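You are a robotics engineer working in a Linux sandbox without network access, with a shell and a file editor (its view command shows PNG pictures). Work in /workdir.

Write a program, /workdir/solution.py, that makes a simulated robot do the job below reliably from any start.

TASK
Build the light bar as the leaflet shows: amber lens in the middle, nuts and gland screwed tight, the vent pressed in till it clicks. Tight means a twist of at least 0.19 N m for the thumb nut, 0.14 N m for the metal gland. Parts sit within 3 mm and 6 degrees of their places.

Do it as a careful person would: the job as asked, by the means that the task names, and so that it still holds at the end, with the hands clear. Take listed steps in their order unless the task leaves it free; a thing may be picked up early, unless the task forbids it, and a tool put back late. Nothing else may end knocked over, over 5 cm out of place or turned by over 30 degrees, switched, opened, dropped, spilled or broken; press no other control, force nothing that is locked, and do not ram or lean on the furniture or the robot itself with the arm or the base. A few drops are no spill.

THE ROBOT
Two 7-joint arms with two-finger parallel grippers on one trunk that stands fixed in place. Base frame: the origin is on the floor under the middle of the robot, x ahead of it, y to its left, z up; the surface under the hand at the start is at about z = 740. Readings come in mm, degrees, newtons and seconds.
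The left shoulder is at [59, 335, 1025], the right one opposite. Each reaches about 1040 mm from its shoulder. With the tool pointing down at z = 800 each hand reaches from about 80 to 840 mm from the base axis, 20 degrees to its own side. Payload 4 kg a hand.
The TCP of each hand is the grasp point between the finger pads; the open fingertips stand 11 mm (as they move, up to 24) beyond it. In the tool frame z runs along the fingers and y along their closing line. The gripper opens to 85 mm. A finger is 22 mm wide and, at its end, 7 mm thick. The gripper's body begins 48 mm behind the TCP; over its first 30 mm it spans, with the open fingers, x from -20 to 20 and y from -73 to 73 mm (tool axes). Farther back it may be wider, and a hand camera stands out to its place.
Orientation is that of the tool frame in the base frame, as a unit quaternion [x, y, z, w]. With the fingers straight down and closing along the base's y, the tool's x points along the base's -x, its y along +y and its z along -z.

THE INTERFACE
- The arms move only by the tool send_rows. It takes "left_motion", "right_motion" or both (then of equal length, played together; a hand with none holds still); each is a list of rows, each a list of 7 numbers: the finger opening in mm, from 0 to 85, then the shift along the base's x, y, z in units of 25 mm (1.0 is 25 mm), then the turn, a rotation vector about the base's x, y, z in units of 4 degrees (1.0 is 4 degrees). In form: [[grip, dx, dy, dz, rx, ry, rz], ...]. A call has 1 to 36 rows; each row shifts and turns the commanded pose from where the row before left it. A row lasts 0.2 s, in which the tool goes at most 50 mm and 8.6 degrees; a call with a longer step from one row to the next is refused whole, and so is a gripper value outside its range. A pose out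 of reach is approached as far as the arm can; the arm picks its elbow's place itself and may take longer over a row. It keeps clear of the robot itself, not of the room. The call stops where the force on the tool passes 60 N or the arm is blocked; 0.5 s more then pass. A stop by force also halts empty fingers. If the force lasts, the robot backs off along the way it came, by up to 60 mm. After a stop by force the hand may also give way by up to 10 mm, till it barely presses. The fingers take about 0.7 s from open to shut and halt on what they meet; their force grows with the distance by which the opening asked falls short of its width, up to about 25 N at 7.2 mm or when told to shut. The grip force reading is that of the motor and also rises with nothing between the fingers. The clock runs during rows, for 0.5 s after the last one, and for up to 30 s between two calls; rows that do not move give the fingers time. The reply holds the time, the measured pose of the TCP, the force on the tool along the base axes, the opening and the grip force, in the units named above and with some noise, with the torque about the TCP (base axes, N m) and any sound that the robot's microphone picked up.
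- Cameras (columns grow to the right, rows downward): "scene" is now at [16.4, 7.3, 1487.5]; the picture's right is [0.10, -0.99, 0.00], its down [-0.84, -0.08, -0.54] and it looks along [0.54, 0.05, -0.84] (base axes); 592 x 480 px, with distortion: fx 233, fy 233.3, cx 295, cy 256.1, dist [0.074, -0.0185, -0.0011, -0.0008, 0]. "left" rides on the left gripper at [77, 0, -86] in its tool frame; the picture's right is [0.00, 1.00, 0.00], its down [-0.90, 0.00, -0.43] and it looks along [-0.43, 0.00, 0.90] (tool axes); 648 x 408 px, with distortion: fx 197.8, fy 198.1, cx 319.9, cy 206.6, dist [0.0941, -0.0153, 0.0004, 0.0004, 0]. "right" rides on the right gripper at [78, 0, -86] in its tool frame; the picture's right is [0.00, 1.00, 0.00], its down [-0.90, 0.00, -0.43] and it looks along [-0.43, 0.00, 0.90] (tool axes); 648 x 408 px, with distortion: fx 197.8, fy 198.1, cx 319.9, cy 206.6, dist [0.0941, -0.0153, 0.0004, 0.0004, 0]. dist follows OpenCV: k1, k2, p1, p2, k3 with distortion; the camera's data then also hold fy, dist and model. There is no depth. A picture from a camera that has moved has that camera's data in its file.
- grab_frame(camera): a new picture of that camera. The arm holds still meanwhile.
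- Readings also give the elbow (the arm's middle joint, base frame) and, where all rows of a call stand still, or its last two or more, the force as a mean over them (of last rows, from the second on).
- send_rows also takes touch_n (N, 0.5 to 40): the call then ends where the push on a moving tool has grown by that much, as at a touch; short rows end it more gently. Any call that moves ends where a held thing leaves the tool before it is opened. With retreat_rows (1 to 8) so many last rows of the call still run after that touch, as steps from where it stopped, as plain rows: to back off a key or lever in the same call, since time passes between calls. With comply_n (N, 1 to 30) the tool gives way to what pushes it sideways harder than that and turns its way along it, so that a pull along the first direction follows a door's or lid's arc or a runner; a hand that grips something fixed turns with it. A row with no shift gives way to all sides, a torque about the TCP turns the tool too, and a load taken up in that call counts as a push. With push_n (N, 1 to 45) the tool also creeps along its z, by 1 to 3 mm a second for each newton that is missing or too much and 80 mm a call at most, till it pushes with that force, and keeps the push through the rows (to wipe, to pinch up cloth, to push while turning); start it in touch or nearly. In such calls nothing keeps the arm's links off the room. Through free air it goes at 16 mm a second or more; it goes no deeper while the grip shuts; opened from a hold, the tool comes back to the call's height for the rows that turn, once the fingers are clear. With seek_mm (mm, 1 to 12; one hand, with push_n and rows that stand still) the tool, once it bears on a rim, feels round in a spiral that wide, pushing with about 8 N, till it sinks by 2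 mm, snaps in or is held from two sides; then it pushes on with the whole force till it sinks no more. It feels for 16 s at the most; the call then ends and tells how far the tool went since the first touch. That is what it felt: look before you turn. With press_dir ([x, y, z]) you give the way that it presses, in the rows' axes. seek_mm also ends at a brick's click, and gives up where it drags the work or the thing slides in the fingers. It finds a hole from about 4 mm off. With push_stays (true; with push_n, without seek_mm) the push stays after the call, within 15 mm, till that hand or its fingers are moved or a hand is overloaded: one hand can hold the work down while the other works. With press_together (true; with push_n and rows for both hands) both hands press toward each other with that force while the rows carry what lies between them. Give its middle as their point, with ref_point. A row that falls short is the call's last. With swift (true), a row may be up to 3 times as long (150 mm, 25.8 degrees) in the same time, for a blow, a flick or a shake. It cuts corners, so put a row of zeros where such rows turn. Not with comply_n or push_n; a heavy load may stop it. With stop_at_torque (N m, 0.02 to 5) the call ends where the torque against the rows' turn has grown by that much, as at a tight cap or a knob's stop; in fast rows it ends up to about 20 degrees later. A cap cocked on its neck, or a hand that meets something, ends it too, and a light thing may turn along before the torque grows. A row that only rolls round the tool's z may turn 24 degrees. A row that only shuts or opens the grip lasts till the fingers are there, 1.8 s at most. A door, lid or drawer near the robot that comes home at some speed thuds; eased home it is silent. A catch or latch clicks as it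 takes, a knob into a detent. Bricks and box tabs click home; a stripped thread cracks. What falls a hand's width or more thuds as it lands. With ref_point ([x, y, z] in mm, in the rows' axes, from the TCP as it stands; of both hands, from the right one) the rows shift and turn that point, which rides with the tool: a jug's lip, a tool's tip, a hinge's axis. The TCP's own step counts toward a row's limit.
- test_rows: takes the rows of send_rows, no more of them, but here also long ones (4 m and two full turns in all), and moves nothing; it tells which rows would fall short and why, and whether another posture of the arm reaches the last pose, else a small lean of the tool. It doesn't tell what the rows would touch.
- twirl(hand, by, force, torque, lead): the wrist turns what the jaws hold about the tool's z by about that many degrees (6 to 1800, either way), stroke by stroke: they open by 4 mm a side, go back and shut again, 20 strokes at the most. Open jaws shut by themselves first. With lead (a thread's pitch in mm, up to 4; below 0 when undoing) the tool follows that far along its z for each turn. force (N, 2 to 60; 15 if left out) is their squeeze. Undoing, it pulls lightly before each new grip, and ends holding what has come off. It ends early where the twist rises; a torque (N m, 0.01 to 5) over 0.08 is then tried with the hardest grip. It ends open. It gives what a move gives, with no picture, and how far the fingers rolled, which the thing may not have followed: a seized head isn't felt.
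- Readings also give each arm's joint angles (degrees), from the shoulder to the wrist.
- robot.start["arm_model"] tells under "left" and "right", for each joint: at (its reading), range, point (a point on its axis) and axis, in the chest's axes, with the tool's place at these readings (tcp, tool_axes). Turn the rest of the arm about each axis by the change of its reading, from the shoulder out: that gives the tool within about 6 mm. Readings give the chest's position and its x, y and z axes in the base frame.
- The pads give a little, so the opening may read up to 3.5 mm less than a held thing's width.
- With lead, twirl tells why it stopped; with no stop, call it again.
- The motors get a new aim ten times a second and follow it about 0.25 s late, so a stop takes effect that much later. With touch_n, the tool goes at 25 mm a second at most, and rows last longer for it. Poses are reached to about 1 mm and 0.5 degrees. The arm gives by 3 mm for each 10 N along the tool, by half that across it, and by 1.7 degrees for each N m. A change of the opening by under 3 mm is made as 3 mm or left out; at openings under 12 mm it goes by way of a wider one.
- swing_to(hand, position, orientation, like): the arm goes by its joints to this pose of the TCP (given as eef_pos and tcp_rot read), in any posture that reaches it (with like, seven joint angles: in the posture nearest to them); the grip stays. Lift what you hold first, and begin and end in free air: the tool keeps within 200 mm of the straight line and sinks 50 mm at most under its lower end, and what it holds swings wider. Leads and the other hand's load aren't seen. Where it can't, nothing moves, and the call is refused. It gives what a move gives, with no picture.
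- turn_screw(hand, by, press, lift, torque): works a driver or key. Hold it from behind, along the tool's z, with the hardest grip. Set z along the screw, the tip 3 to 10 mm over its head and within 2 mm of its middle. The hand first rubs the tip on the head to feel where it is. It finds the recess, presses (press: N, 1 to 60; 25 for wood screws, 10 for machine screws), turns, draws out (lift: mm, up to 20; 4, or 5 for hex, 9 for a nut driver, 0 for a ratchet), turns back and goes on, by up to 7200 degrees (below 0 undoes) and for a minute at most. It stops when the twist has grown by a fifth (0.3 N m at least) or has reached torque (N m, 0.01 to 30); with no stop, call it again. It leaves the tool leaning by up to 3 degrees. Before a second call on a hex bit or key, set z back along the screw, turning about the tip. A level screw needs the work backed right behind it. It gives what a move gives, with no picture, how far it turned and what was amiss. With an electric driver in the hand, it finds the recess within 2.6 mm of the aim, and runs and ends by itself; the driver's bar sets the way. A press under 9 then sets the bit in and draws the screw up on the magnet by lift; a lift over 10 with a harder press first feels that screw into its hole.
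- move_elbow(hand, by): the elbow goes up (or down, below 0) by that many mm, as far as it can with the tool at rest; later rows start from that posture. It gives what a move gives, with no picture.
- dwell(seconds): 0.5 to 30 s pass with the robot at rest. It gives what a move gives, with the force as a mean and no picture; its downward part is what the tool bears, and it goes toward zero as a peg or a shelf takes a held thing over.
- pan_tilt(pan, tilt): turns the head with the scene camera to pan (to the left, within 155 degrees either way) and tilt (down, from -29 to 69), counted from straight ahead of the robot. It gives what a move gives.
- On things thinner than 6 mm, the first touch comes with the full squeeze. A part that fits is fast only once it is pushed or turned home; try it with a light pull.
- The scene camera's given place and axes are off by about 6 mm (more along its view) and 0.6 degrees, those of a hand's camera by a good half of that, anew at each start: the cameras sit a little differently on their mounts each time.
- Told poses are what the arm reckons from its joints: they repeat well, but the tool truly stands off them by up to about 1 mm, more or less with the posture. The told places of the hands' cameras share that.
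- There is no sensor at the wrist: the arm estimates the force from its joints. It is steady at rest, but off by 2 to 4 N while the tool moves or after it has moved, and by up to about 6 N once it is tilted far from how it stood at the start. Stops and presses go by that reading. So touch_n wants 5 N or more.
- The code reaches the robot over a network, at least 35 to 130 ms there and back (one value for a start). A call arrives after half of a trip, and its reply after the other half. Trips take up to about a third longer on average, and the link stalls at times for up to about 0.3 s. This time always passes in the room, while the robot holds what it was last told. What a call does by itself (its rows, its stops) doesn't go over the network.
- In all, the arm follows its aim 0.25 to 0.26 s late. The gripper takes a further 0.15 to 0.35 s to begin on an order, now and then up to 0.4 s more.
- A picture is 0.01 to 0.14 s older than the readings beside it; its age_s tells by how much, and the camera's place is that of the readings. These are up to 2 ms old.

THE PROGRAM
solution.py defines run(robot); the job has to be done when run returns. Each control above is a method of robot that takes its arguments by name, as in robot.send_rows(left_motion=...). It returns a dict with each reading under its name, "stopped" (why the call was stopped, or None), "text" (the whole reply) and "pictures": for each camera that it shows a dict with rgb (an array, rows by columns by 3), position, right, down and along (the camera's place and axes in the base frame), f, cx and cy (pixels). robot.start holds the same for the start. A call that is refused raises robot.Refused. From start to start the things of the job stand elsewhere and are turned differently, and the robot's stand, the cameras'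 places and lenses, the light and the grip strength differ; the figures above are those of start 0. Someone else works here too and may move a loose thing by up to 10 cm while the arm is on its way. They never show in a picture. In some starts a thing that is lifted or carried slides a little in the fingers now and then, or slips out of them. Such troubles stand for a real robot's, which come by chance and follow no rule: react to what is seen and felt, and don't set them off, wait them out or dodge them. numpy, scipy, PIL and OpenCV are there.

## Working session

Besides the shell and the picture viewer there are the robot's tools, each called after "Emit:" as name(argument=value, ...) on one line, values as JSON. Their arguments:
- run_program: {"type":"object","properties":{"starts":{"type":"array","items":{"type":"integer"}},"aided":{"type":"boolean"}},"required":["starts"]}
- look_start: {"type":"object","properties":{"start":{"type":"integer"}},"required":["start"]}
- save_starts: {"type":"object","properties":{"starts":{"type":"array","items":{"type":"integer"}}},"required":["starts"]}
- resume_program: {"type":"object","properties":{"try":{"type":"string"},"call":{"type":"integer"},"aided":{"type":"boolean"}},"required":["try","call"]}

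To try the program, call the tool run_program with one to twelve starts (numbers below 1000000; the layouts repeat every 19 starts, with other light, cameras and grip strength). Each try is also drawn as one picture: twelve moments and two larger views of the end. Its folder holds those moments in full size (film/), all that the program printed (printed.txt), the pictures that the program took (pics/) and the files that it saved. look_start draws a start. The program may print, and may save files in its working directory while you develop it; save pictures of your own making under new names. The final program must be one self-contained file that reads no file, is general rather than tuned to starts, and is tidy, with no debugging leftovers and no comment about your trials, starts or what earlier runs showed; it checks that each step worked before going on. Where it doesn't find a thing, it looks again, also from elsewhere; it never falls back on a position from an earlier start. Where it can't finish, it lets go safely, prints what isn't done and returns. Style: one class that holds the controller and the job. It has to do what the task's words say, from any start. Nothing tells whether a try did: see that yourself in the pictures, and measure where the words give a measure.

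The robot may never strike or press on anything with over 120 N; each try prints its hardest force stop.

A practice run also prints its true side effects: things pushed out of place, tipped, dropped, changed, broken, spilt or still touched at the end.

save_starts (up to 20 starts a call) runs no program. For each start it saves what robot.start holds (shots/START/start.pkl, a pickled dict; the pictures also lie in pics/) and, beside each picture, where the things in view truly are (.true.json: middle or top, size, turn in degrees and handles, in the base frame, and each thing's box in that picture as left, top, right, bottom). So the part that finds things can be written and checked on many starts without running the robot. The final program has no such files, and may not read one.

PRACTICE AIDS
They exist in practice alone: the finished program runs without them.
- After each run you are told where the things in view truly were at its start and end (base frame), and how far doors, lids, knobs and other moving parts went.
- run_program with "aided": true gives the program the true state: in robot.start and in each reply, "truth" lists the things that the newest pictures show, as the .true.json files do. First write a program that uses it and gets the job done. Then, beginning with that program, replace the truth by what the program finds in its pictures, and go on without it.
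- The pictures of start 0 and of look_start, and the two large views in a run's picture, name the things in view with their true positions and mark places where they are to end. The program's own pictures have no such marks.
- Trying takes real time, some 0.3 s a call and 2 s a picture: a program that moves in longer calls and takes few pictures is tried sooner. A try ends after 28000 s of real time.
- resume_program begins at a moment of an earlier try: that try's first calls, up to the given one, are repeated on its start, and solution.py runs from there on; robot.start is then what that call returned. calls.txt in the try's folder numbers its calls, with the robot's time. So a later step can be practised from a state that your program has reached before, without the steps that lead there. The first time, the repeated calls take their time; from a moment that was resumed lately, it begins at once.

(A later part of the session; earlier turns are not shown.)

Emit:
run_program(starts=[19,20,21,22,23,24,25,26,27], aided=true)

```text
start 19: the program ran to its end; ended at 131 s after 108 calls; force stops 0; side effects: none; picture: runs/028_start19/film.png
truly, at the start (base frame, mm): finned lamp base middle [542.0, 15.0, 759.0], turned -92.0 degrees; potted driver middle [710.0, 231.0, 751.0], turned 23.0 degrees; led module middle [573.0, 434.0, 744.0], turned -170.0 degrees; reflector cup middle [638.0, 340.0, 752.0], turned -138.0 degrees; flood lens middle [558.0, 344.0, 749.0], turned -5.0 degrees; led module middle [475.0, 490.0, 744.0], turned 105.0 degrees; reflector cup middle [445.0, 236.0, 752.0], turned 176.0 degrees; amber lens middle [398.0, 379.0, 749.0], turned -50.0 degrees; led module middle [360.0, 303.0, 744.0], turned -23.0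 degrees; reflector cup middle [636.0, 168.0, 752.0], turned -6.0 degrees; flood lens middle [642.0, 231.0, 749.0], turned 12.0 degrees; lamp gasket middle [411.0, -29.0, 754.0], turned -84.0 degrees; lamp hood middle [686.0, -16.0, 761.0], turned -90.0 degrees; thumb nut middle [618.0, -224.0, 749.0], turned -94.0 degrees; thumb nut middle [717.0, -227.0, 749.0], turned -122.0 degrees; thumb nut middle [317.0, -128.0, 749.0], turned 158.0 degrees
truly, at the end (base frame, mm): finned lamp base middle [542.0, 15.0, 759.0], turned -92.0 degrees; potted driver middle [710.0, 231.0, 751.0], turned 23.0 degrees; led module middle [573.0, 434.0, 744.0], turned -170.0 degrees; reflector cup middle [638.0, 340.0, 752.0], turned -138.0 degrees; flood lens middle [558.0, 344.0, 749.0], turned -5.0 degrees; led module middle [475.0, 490.0, 744.0], turned 105.0 degrees; reflector cup middle [445.0, 236.0, 752.0], turned 176.0 degrees; amber lens middle [398.0, 379.0, 749.0], turned -50.0 degrees; led module middle [360.0, 303.0, 744.0], turned -23.0 degrees; reflector cup middle [636.0, 168.0, 752.0], turned -6.0 degrees; flood lens middle [642.0, 231.0, 749.0], turned 12.0 degrees; lamp gasket middle [411.0, -29.0, 754.0], turned -84.0 degrees; lamp hood middle [686.0, -16.0, 761.0], turned -90.0 degrees; thumb nut middle [618.0, -224.0, 749.0], turned -94.0 degrees; thumb nut middle [717.0, -227.0, 749.0], turned -122.0 degrees; thumb nut middle [317.0, -128.0, 749.0], turned 158.0 degrees
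left 8 [  3.83  -2.06   0.26  -0.1    0.17  -0.14 412.23 -29.64 751.4  -83.97  -0.01] 0.099 [np.float64(1.0), np.float64(1.0), np.float64(0.96), np.float64(1.0), np.float64(1.0), np.float64(1.0), np.float64(1.0), np.float64(1.0)]
SHORT [479.  340.  828.6] [481.01 342.61 828.4 ] [-16.4, 33.9, -21.2, 108.7, 17.9, 40.7, -16.3]
right 8 [  1.96  -2.    -2.65  -0.35  -0.13   0.31 410.88 -29.08 751.73 -84.07  -0.03] 0.136 [np.float64(1.0), np.float64(1.0), np.float64(1.0), np.float64(0.96), np.float64(0.98), np.float64(0.99), np.float64(1.0), np.float64(1.0)]

start 20: the program ran to its end; ended at 113 s after 107 calls; force stops 0; side effects: none; picture: runs/028_start20/film.png
truly, at the start (base frame, mm): finned lamp base middle [513.0, -128.0, 759.0], turned -87.0 degrees; potted driver middle [462.0, 346.0, 751.0], turned 51.0 degrees; led module middle [407.0, 222.0, 744.0], turned -4.0 degrees; reflector cup middle [568.0, 207.0, 752.0], turned 96.0 degrees; flood lens middle [677.0, 226.0, 749.0], turned -121.0 degrees; led module middle [445.0, 126.0, 744.0], turned 180.0 degrees; reflector cup middle [637.0, 40.0, 752.0], turned 87.0 degrees; amber lens middle [495.0, 231.0, 749.0], turned 41.0 degrees; led module middle [364.0, 142.0, 744.0], turned -47.0 degrees; reflector cup middle [345.0, 305.0, 752.0], turned -13.0 degrees; flood lens middle [624.0, 136.0, 749.0], turned 79.0 degrees; lamp gasket middle [389.0, -68.0, 754.0], turned -87.0 degrees; lamp hood middle [645.0, -220.0, 761.0], turned -89.0 degrees; thumb nut middle [382.0, -331.0, 749.0], turned -141.0 degrees; thumb nut middle [486.0, -478.0, 749.0], turned 0.0 degrees; thumb nut middle [393.0, -471.0, 749.0], turned 167.0 degrees
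truly, at the end (base frame, mm): finned lamp base middle [513.0, -128.0, 759.0], turned -87.0 degrees; potted driver middle [462.0, 346.0, 751.0], turned 51.0 degrees; led module middle [407.0, 222.0, 744.0], turned -4.0 degrees; reflector cup middle [568.0, 207.0, 752.0], turned 96.0 degrees; flood lens middle [677.0, 226.0, 749.0], turned -121.0 degrees; led module middle [445.0, 126.0, 744.0], turned 180.0 degrees; reflector cup middle [637.0, 40.0, 752.0], turned 87.0 degrees; amber lens middle [495.0, 231.0, 749.0], turned 41.0 degrees; led module middle [364.0, 142.0, 744.0], turned -47.0 degrees; reflector cup middle [345.0, 305.0, 752.0], turned -13.0 degrees; flood lens middle [624.0, 136.0, 749.0], turned 79.0 degrees; lamp gasket middle [389.0, -68.0, 754.0], turned -87.0 degrees; lamp hood middle [645.0, -220.0, 761.0], turned -89.0 degrees; thumb nut middle [382.0, -331.0, 749.0], turned -141.0 degrees; thumb nut middle [486.0, -478.0, 749.0], turned 0.0 degrees; thumb nut middle [393.0, -471.0, 749.0], turned 167.0 degrees
left 8 [  2.97  -3.51   2.77   0.24   0.28  -0.07 388.54 -68.05 751.38 -86.64  -0.01] 0.121 [np.float64(1.0), np.float64(1.0), np.float64(0.99), np.float64(1.0), np.float64(1.0), np.float64(1.0), np.float64(0.97), np.float64(0.99)]
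right 8 [  0.14  -3.24 -10.3    0.03   0.    -0.21 390.24 -68.83 751.56 -86.82  -0.02] 0.108 [np.float64(1.0), np.float64(0.98), np.float64(1.0), np.float64(0.98), np.float64(1.0), np.float64(0.96), np.float64(1.0), np.float64(1.0)]

start 21: the program ran to its end; ended at 117 s after 107 calls; force stops 0; side effects: none; picture: runs/028_start21/film.png
truly, at the start (base frame, mm): finned lamp base middle [573.0, -106.0, 759.0], turned -84.0 degrees; potted driver middle [681.0, 202.0, 751.0], turned 68.0 degrees; led module middle [466.0, 363.0, 744.0], turned 151.0 degrees; reflector cup middle [648.0, 128.0, 752.0], turned 37.0 degrees; flood lens middle [676.0, 340.0, 749.0], turned 177.0 degrees; led module middle [421.0, 210.0, 744.0], turned -113.0 degrees; reflector cup middle [754.0, 157.0, 752.0], turned 43.0 degrees; amber lens middle [492.0, 179.0, 749.0], turned -171.0 degrees; led module middle [469.0, 291.0, 744.0], turned 180.0 degrees; reflector cup middle [378.0, 85.0, 752.0], turned -93.0 degrees; flood lens middle [579.0, 128.0, 749.0], turned 87.0 degrees; lamp gasket middle [425.0, -137.0, 754.0], turned -92.0 degrees; lamp hood middle [695.0, -107.0, 761.0], turned -90.0 degrees; thumb nut middle [507.0, -538.0, 749.0], turned 108.0 degrees; thumb nut middle [393.0, -433.0, 749.0], turned 88.0 degrees; thumb nut middle [444.0, -353.0, 749.0], turned 142.0 degrees
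truly, at the end (base frame, mm): finned lamp base middle [573.0, -106.0, 759.0], turned -84.0 degrees; potted driver middle [681.0, 202.0, 751.0], turned 68.0 degrees; led module middle [466.0, 363.0, 744.0], turned 151.0 degrees; reflector cup middle [648.0, 128.0, 752.0], turned 37.0 degrees; flood lens middle [676.0, 340.0, 749.0], turned 177.0 degrees; led module middle [421.0, 210.0, 744.0], turned -113.0 degrees; reflector cup middle [754.0, 157.0, 752.0], turned 43.0 degrees; amber lens middle [492.0, 179.0, 749.0], turned -171.0 degrees; led module middle [469.0, 291.0, 744.0], turned 180.0 degrees; reflector cup middle [378.0, 85.0, 752.0], turned -93.0 degrees; flood lens middle [579.0, 128.0, 749.0], turned 87.0 degrees; lamp gasket middle [425.0, -137.0, 754.0], turned -92.0 degrees; lamp hood middle [695.0, -107.0, 761.0], turned -90.0 degrees; thumb nut middle [507.0, -538.0, 749.0], turned 108.0 degrees; thumb nut middle [393.0, -433.0, 749.0], turned 88.0 degrees; thumb nut middle [444.0, -353.0, 749.0], turned 142.0 degrees
left 8 [  -4.27    0.46   -3.37   -0.16   -0.2    -0.    424.99 -135.83  750.89  -92.24    0.  ] 0.109 [np.float64(1.0), np.float64(0.99), np.float64(0.96), np.float64(1.0), np.float64(0.98), np.float64(1.0), np.float64(0.97), np.float64(0.99)]
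right 8 [  -3.59    0.38   -4.44   -0.09   -0.11   -0.26  424.68 -137.28  751.98  -92.12   -0.02] 0.108 [np.float64(1.0), np.float64(0.99), np.float64(1.0), np.float64(0.97), np.float64(1.0), np.float64(1.0), np.float64(0.99), np.float64(1.0)]

start 22: the program ran to its end; ended at 116 s after 101 calls; force stops 0; side effects: none; picture: runs/028_start22/film.png
truly, at the start (base frame, mm): finned lamp base middle [631.0, -92.0, 759.0], turned -84.0 degrees; potted driver middle [780.0, 151.0, 751.0], turned 113.0 degrees; led module middle [494.0, 163.0, 744.0], turned 169.0 degrees; reflector cup middle [483.0, 247.0, 752.0], turned -52.0 degrees; flood lens middle [630.0, 280.0, 749.0], turned -140.0 degrees; led module middle [498.0, 343.0, 744.0], turned 79.0 degrees; reflector cup middle [656.0, 383.0, 752.0], turned -68.0 degrees; amber lens middle [811.0, 251.0, 749.0], turned 157.0 degrees; led module middle [485.0, 93.0, 744.0], turned 135.0 degrees; reflector cup middle [631.0, 209.0, 752.0], turned 39.0 degrees; flood lens middle [636.0, 137.0, 749.0], turned -60.0 degrees; lamp gasket middle [492.0, -164.0, 754.0], turned -87.0 degrees; lamp hood middle [775.0, -66.0, 761.0], turned -92.0 degrees; thumb nut middle [445.0, -398.0, 749.0], turned 151.0 degrees; thumb nut middle [750.0, -310.0, 749.0], turned -49.0 degrees; thumb nut middle [496.0, -347.0, 749.0], turned -105.0 degrees
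truly, at the end (base frame, mm): finned lamp base middle [631.0, -92.0, 759.0], turned -84.0 degrees; potted driver middle [780.0, 151.0, 751.0], turned 113.0 degrees; led module middle [494.0, 163.0, 744.0], turned 169.0 degrees; reflector cup middle [483.0, 247.0, 752.0], turned -52.0 degrees; flood lens middle [630.0, 280.0, 749.0], turned -140.0 degrees; led module middle [498.0, 343.0, 744.0], turned 79.0 degrees; reflector cup middle [656.0, 383.0, 752.0], turned -68.0 degrees; amber lens middle [811.0, 251.0, 749.0], turned 157.0 degrees; led module middle [485.0, 93.0, 744.0], turned 135.0 degrees; reflector cup middle [631.0, 209.0, 752.0], turned 39.0 degrees; flood lens middle [636.0, 137.0, 749.0], turned -60.0 degrees; lamp gasket middle [492.0, -164.0, 754.0], turned -87.0 degrees; lamp hood middle [775.0, -66.0, 761.0], turned -92.0 degrees; thumb nut middle [445.0, -398.0, 749.0], turned 151.0 degrees; thumb nut middle [750.0, -310.0, 749.0], turned -49.0 degrees; thumb nut middle [496.0, -347.0, 749.0], turned -105.0 degrees
left 6 [   1.48    0.91    6.37    0.01   -0.38    0.09  491.04 -164.    751.32  -87.37   -0.06] 0.125 [np.float64(1.0), np.float64(0.99), np.float64(1.0), np.float64(1.0), np.float64(1.0), np.float64(1.0)]
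right 8 [   0.51    4.65    2.36   -0.32    0.26    0.05  491.59 -162.98  751.59  -87.5    -0.02] 0.127 [np.float64(1.0), np.float64(0.98), np.float64(1.0), np.float64(0.95), np.float64(1.0), np.float64(1.0), np.float64(0.96), np.float64(1.0)]

start 23: the program ran to its end; ended at 113 s after 107 calls; force stops 0; side effects: none; picture: runs/028_start23/film.png
truly, at the start (base frame, mm): finned lamp base middle [575.0, -2.0, 759.0], turned -90.0 degrees; potted driver middle [499.0, 218.0, 751.0], turned 42.0 degrees; led module middle [423.0, 364.0, 744.0], turned -90.0 degrees; reflector cup middle [588.0, 373.0, 752.0], turned 95.0 degrees; flood lens middle [525.0, 370.0, 749.0], turned 26.0 degrees; led module middle [460.0, 292.0, 744.0], turned -101.0 degrees; reflector cup middle [705.0, 285.0, 752.0], turned -45.0 degrees; amber lens middle [535.0, 509.0, 749.0], turned -128.0 degrees; led module middle [416.0, 193.0, 744.0], turned 14.0 degrees; reflector cup middle [776.0, 395.0, 752.0], turned 89.0 degrees; flood lens middle [599.0, 227.0, 749.0], turned -92.0 degrees; lamp gasket middle [457.0, 9.0, 754.0], turned -94.0 degrees; lamp hood middle [701.0, 37.0, 761.0], turned 90.0 degrees; thumb nut middle [490.0, -207.0, 749.0], turned 144.0 degrees; thumb nut middle [500.0, -387.0, 749.0], turned 99.0 degrees; thumb nut middle [537.0, -320.0, 749.0], turned -105.0 degrees
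truly, at the end (base frame, mm): finned lamp base middle [575.0, -2.0, 759.0], turned -90.0 degrees; potted driver middle [499.0, 218.0, 751.0], turned 42.0 degrees; led module middle [423.0, 364.0, 744.0], turned -90.0 degrees; reflector cup middle [588.0, 373.0, 752.0], turned 95.0 degrees; flood lens middle [525.0, 370.0, 749.0], turned 26.0 degrees; led module middle [460.0, 292.0, 744.0], turned -101.0 degrees; reflector cup middle [705.0, 285.0, 752.0], turned -45.0 degrees; amber lens middle [535.0, 509.0, 749.0], turned -128.0 degrees; led module middle [416.0, 193.0, 744.0], turned 14.0 degrees; reflector cup middle [776.0, 395.0, 752.0], turned 89.0 degrees; flood lens middle [599.0, 227.0, 749.0], turned -92.0 degrees; lamp gasket middle [457.0, 9.0, 754.0], turned -94.0 degrees; lamp hood middle [701.0, 37.0, 761.0], turned 90.0 degrees; thumb nut middle [490.0, -207.0, 749.0], turned 144.0 degrees; thumb nut middle [500.0, -387.0, 749.0], turned 99.0 degrees; thumb nut middle [537.0, -320.0, 749.0], turned -105.0 degrees
left 8 [ -0.23   0.24  -5.19  -0.18  -0.19  -0.07 457.32   8.58 750.89 -94.16   0.03] 0.094 [np.float64(1.0), np.float64(0.99), np.float64(0.96), np.float64(0.96), np.float64(1.0), np.float64(1.0), np.float64(0.99), np.float64(1.0)]
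right 8 [  0.48  -1.83   4.29  -0.07   0.05   0.08 455.5   10.4  752.07 -94.1    0.02] 0.137 [np.float64(1.0), np.float64(0.98), np.float64(1.0), np.float64(1.0), np.float64(1.0), np.float64(0.91), np.float64(0.99), np.float64(1.0)]

start 24: the program ran to its end; ended at 121 s after 107 calls; force stops 0; side effects: none; picture: runs/028_start24/film.png
truly, at the start (base frame, mm): finned lamp base middle [613.0, 21.0, 759.0], turned -92.0 degrees; potted driver middle [698.0, 276.0, 751.0], turned -107.0 degrees; led module middle [560.0, 346.0, 744.0], turned 169.0 degrees; reflector cup middle [805.0, 274.0, 752.0], turned 1.0 degrees; flood lens middle [562.0, 497.0, 749.0], turned -116.0 degrees; led module middle [458.0, 413.0, 744.0], turned -130.0 degrees; reflector cup middle [546.0, 268.0, 752.0], turned 89.0 degrees; amber lens middle [727.0, 444.0, 749.0], turned 13.0 degrees; led module middle [898.0, 193.0, 744.0], turned -158.0 degrees; reflector cup middle [457.0, 180.0, 752.0], turned 104.0 degrees; flood lens middle [633.0, 247.0, 749.0], turned -85.0 degrees; lamp gasket middle [494.0, -4.0, 754.0], turned -94.0 degrees; lamp hood middle [727.0, 26.0, 761.0], turned -93.0 degrees; thumb nut middle [763.0, -172.0, 749.0], turned 158.0 degrees; thumb nut middle [446.0, -227.0, 749.0], turned -25.0 degrees; thumb nut middle [755.0, -253.0, 749.0], turned -62.0 degrees
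truly, at the end (base frame, mm): finned lamp base middle [613.0, 21.0, 759.0], turned -92.0 degrees; potted driver middle [698.0, 276.0, 751.0], turned -107.0 degrees; led module middle [560.0, 346.0, 744.0], turned 169.0 degrees; reflector cup middle [805.0, 274.0, 752.0], turned 1.0 degrees; flood lens middle [562.0, 497.0, 749.0], turned -116.0 degrees; led module middle [458.0, 413.0, 744.0], turned -130.0 degrees; reflector cup middle [546.0, 268.0, 752.0], turned 89.0 degrees; amber lens middle [727.0, 444.0, 749.0], turned 13.0 degrees; led module middle [898.0, 193.0, 744.0], turned -158.0 degrees; reflector cup middle [457.0, 180.0, 752.0], turned 104.0 degrees; flood lens middle [633.0, 247.0, 749.0], turned -85.0 degrees; lamp gasket middle [494.0, -4.0, 754.0], turned -94.0 degrees; lamp hood middle [727.0, 26.0, 761.0], turned -93.0 degrees; thumb nut middle [763.0, -172.0, 749.0], turned 158.0 degrees; thumb nut middle [446.0, -227.0, 749.0], turned -25.0 degrees; thumb nut middle [755.0, -253.0, 749.0], turned -62.0 degrees
left 8 [  1.8    5.96   0.86  -0.07  -0.16   0.17 493.88  -2.57 750.35 -93.89   0.  ] 0.127 [np.float64(1.0), np.float64(1.0), np.float64(0.99), np.float64(0.97), np.float64(0.95), np.float64(1.0), np.float64(0.99), np.float64(1.0)]
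right 8 [  4.43  -4.25  -4.03  -0.1   -0.08   0.31 493.03  -5.35 751.59 -93.89  -0.03] 0.122 [np.float64(1.0), np.float64(1.0), np.float64(1.0), np.float64(0.99), np.float64(1.0), np.float64(0.98), np.float64(1.0), np.float64(1.0)]

start 25: the program ran to its end; ended at 120 s after 107 calls; force stops 0; side effects: none; picture: runs/028_start25/film.png
truly, at the start (base frame, mm): finned lamp base middle [637.0, -51.0, 759.0], turned -89.0 degrees; potted driver middle [790.0, 219.0, 751.0], turned -110.0 degrees; led module middle [528.0, 420.0, 744.0], turned 126.0 degrees; reflector cup middle [512.0, 108.0, 752.0], turned -98.0 degrees; flood lens middle [559.0, 207.0, 749.0], turned -96.0 degrees; led module middle [455.0, 342.0, 744.0], turned -129.0 degrees; reflector cup middle [526.0, 320.0, 752.0], turned 40.0 degrees; amber lens middle [694.0, 401.0, 749.0], turned 170.0 degrees; led module middle [683.0, 180.0, 744.0], turned -116.0 degrees; reflector cup middle [716.0, 269.0, 752.0], turned -39.0 degrees; flood lens middle [834.0, 147.0, 749.0], turned -159.0 degrees; lamp gasket middle [504.0, -93.0, 754.0], turned -88.0 degrees; lamp hood middle [799.0, -82.0, 761.0], turned -96.0 degrees; thumb nut middle [536.0, -266.0, 749.0], turned 92.0 degrees; thumb nut middle [500.0, -380.0, 749.0], turned 36.0 degrees; thumb nut middle [419.0, -139.0, 749.0], turned 80.0 degrees
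truly, at the end (base frame, mm): finned lamp base middle [637.0, -51.0, 759.0], turned -89.0 degrees; potted driver middle [790.0, 219.0, 751.0], turned -110.0 degrees; led module middle [528.0, 420.0, 744.0], turned 126.0 degrees; reflector cup middle [512.0, 108.0, 752.0], turned -98.0 degrees; flood lens middle [559.0, 207.0, 749.0], turned -96.0 degrees; led module middle [455.0, 342.0, 744.0], turned -129.0 degrees; reflector cup middle [526.0, 320.0, 752.0], turned 40.0 degrees; amber lens middle [694.0, 401.0, 749.0], turned 170.0 degrees; led module middle [683.0, 180.0, 744.0], turned -116.0 degrees; reflector cup middle [716.0, 269.0, 752.0], turned -39.0 degrees; flood lens middle [834.0, 147.0, 749.0], turned -159.0 degrees; lamp gasket middle [504.0, -93.0, 754.0], turned -88.0 degrees; lamp hood middle [799.0, -82.0, 761.0], turned -96.0 degrees; thumb nut middle [536.0, -266.0, 749.0], turned 92.0 degrees; thumb nut middle [500.0, -380.0, 749.0], turned 36.0 degrees; thumb nut middle [419.0, -139.0, 749.0], turned 80.0 degrees
left 8 [ -0.72  -2.09  -1.76   0.16   0.18   0.17 503.78 -92.6  751.04 -87.55  -0.01] 0.126 [np.float64(1.0), np.float64(1.0), np.float64(0.95), np.float64(1.0), np.float64(1.0), np.float64(1.0), np.float64(1.0), np.float64(1.0)]
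right 8 [  1.82   1.53   1.69  -0.1   -0.08  -0.19 505.27 -91.7  752.23 -87.74  -0.  ] 0.155 [np.float64(1.0), np.float64(1.0), np.float64(1.0), np.float64(0.98), np.float64(1.0), np.float64(1.0), np.float64(1.0), np.float64(1.0)]

start 26: the program ran to its end; ended at 121 s after 107 calls; force stops 0; side effects: none; picture: runs/028_start26/film.png
truly, at the start (base frame, mm): finned lamp base middle [561.0, -27.0, 759.0], turned -93.0 degrees; potted driver middle [404.0, 168.0, 751.0], turned 122.0 degrees; led module middle [467.0, 353.0, 744.0], turned -140.0 degrees; reflector cup middle [429.0, 428.0, 752.0], turned -69.0 degrees; flood lens middle [726.0, 334.0, 749.0], turned -120.0 degrees; led module middle [419.0, 279.0, 744.0], turned 24.0 degrees; reflector cup middle [709.0, 413.0, 752.0], turned 160.0 degrees; amber lens middle [709.0, 239.0, 749.0], turned -66.0 degrees; led module middle [644.0, 311.0, 744.0], turned -20.0 degrees; reflector cup middle [531.0, 261.0, 752.0], turned -35.0 degrees; flood lens middle [488.0, 194.0, 749.0], turned 20.0 degrees; lamp gasket middle [438.0, -47.0, 754.0], turned -90.0 degrees; lamp hood middle [709.0, 43.0, 761.0], turned 94.0 degrees; thumb nut middle [410.0, -344.0, 749.0], turned 94.0 degrees; thumb nut middle [415.0, -418.0, 749.0], turned 177.0 degrees; thumb nut middle [760.0, -413.0, 749.0], turned -128.0 degrees
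truly, at the end (base frame, mm): finned lamp base middle [561.0, -27.0, 759.0], turned -93.0 degrees; potted driver middle [404.0, 168.0, 751.0], turned 122.0 degrees; led module middle [467.0, 353.0, 744.0], turned -140.0 degrees; reflector cup middle [429.0, 428.0, 752.0], turned -69.0 degrees; flood lens middle [726.0, 334.0, 749.0], turned -120.0 degrees; led module middle [419.0, 279.0, 744.0], turned 24.0 degrees; reflector cup middle [709.0, 413.0, 752.0], turned 160.0 degrees; amber lens middle [709.0, 239.0, 749.0], turned -66.0 degrees; led module middle [644.0, 311.0, 744.0], turned -20.0 degrees; reflector cup middle [531.0, 261.0, 752.0], turned -35.0 degrees; flood lens middle [488.0, 194.0, 749.0], turned 20.0 degrees; lamp gasket middle [438.0, -47.0, 754.0], turned -90.0 degrees; lamp hood middle [709.0, 43.0, 761.0], turned 94.0 degrees; thumb nut middle [410.0, -344.0, 749.0], turned 94.0 degrees; thumb nut middle [415.0, -418.0, 749.0], turned 177.0 degrees; thumb nut middle [760.0, -413.0, 749.0], turned -128.0 degrees
left 8 [ -1.98   2.01   0.5    0.07  -0.31   0.28 439.28 -46.2  751.15 -89.74  -0.01] 0.113 [np.float64(1.0), np.float64(1.0), np.float64(0.97), np.float64(1.0), np.float64(1.0), np.float64(1.0), np.float64(0.99), np.float64(1.0)]
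right 8 [  0.57   0.58   1.97  -0.13   0.18   0.27 438.06 -47.46 751.81 -89.62   0.  ] 0.11 [np.float64(1.0), np.float64(0.99), np.float64(1.0), np.float64(0.99), np.float64(1.0), np.float64(0.95), np.float64(1.0), np.float64(1.0)]

start 27: the program ran to its end; ended at 118 s after 107 calls; force stops 0; side effects: none; picture: runs/028_start27/film.png
truly, at the start (base frame, mm): finned lamp base middle [600.0, -9.0, 759.0], turned -88.0 degrees; potted driver middle [484.0, 525.0, 751.0], turned 160.0 degrees; led module middle [410.0, 419.0, 744.0], turned 164.0 degrees; reflector cup middle [634.0, 397.0, 752.0], turned 60.0 degrees; flood lens middle [612.0, 497.0, 749.0], turned -99.0 degrees; led module middle [615.0, 269.0, 744.0], turned -18.0 degrees; reflector cup middle [603.0, 333.0, 752.0], turned -105.0 degrees; amber lens middle [491.0, 386.0, 749.0], turned -1.0 degrees; led module middle [476.0, 205.0, 744.0], turned -99.0 degrees; reflector cup middle [781.0, 279.0, 752.0], turned 149.0 degrees; flood lens middle [448.0, 276.0, 749.0], turned -105.0 degrees; lamp gasket middle [482.0, -10.0, 754.0], turned -90.0 degrees; lamp hood middle [707.0, 19.0, 761.0], turned -90.0 degrees; thumb nut middle [456.0, -306.0, 749.0], turned 171.0 degrees; thumb nut middle [708.0, -192.0, 749.0], turned -127.0 degrees; thumb nut middle [377.0, -38.0, 749.0], turned 82.0 degrees
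truly, at the end (base frame, mm): finned lamp base middle [600.0, -9.0, 759.0], turned -88.0 degrees; potted driver middle [484.0, 525.0, 751.0], turned 160.0 degrees; led module middle [410.0, 419.0, 744.0], turned 164.0 degrees; reflector cup middle [634.0, 397.0, 752.0], turned 60.0 degrees; flood lens middle [612.0, 497.0, 749.0], turned -99.0 degrees; led module middle [615.0, 269.0, 744.0], turned -18.0 degrees; reflector cup middle [603.0, 333.0, 752.0], turned -105.0 degrees; amber lens middle [491.0, 386.0, 749.0], turned -1.0 degrees; led module middle [476.0, 205.0, 744.0], turned -99.0 degrees; reflector cup middle [781.0, 279.0, 752.0], turned 149.0 degrees; flood lens middle [448.0, 276.0, 749.0], turned -105.0 degrees; lamp gasket middle [482.0, -10.0, 754.0], turned -90.0 degrees; lamp hood middle [707.0, 19.0, 761.0], turned -90.0 degrees; thumb nut middle [456.0, -306.0, 749.0], turned 171.0 degrees; thumb nut middle [708.0, -192.0, 749.0], turned -127.0 degrees; thumb nut middle [377.0, -38.0, 749.0], turned 82.0 degrees
left 8 [ -3.59  -0.85   0.97  -0.26   0.29   0.23 481.68 -11.61 751.31 -89.97   0.02] 0.12 [np.float64(1.0), np.float64(0.98), np.float64(0.96), np.float64(1.0), np.float64(1.0), np.float64(1.0), np.float64(0.99), np.float64(1.0)]
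right 8 [ -2.21   0.11   3.39   0.09   0.18  -0.11 482.71  -9.33 751.9  -89.96  -0.01] 0.128 [np.float64(1.0), np.float64(1.0), np.float64(1.0), np.float64(0.99), np.float64(1.0), np.float64(0.95), np.float64(1.0), np.float64(1.0)]
```

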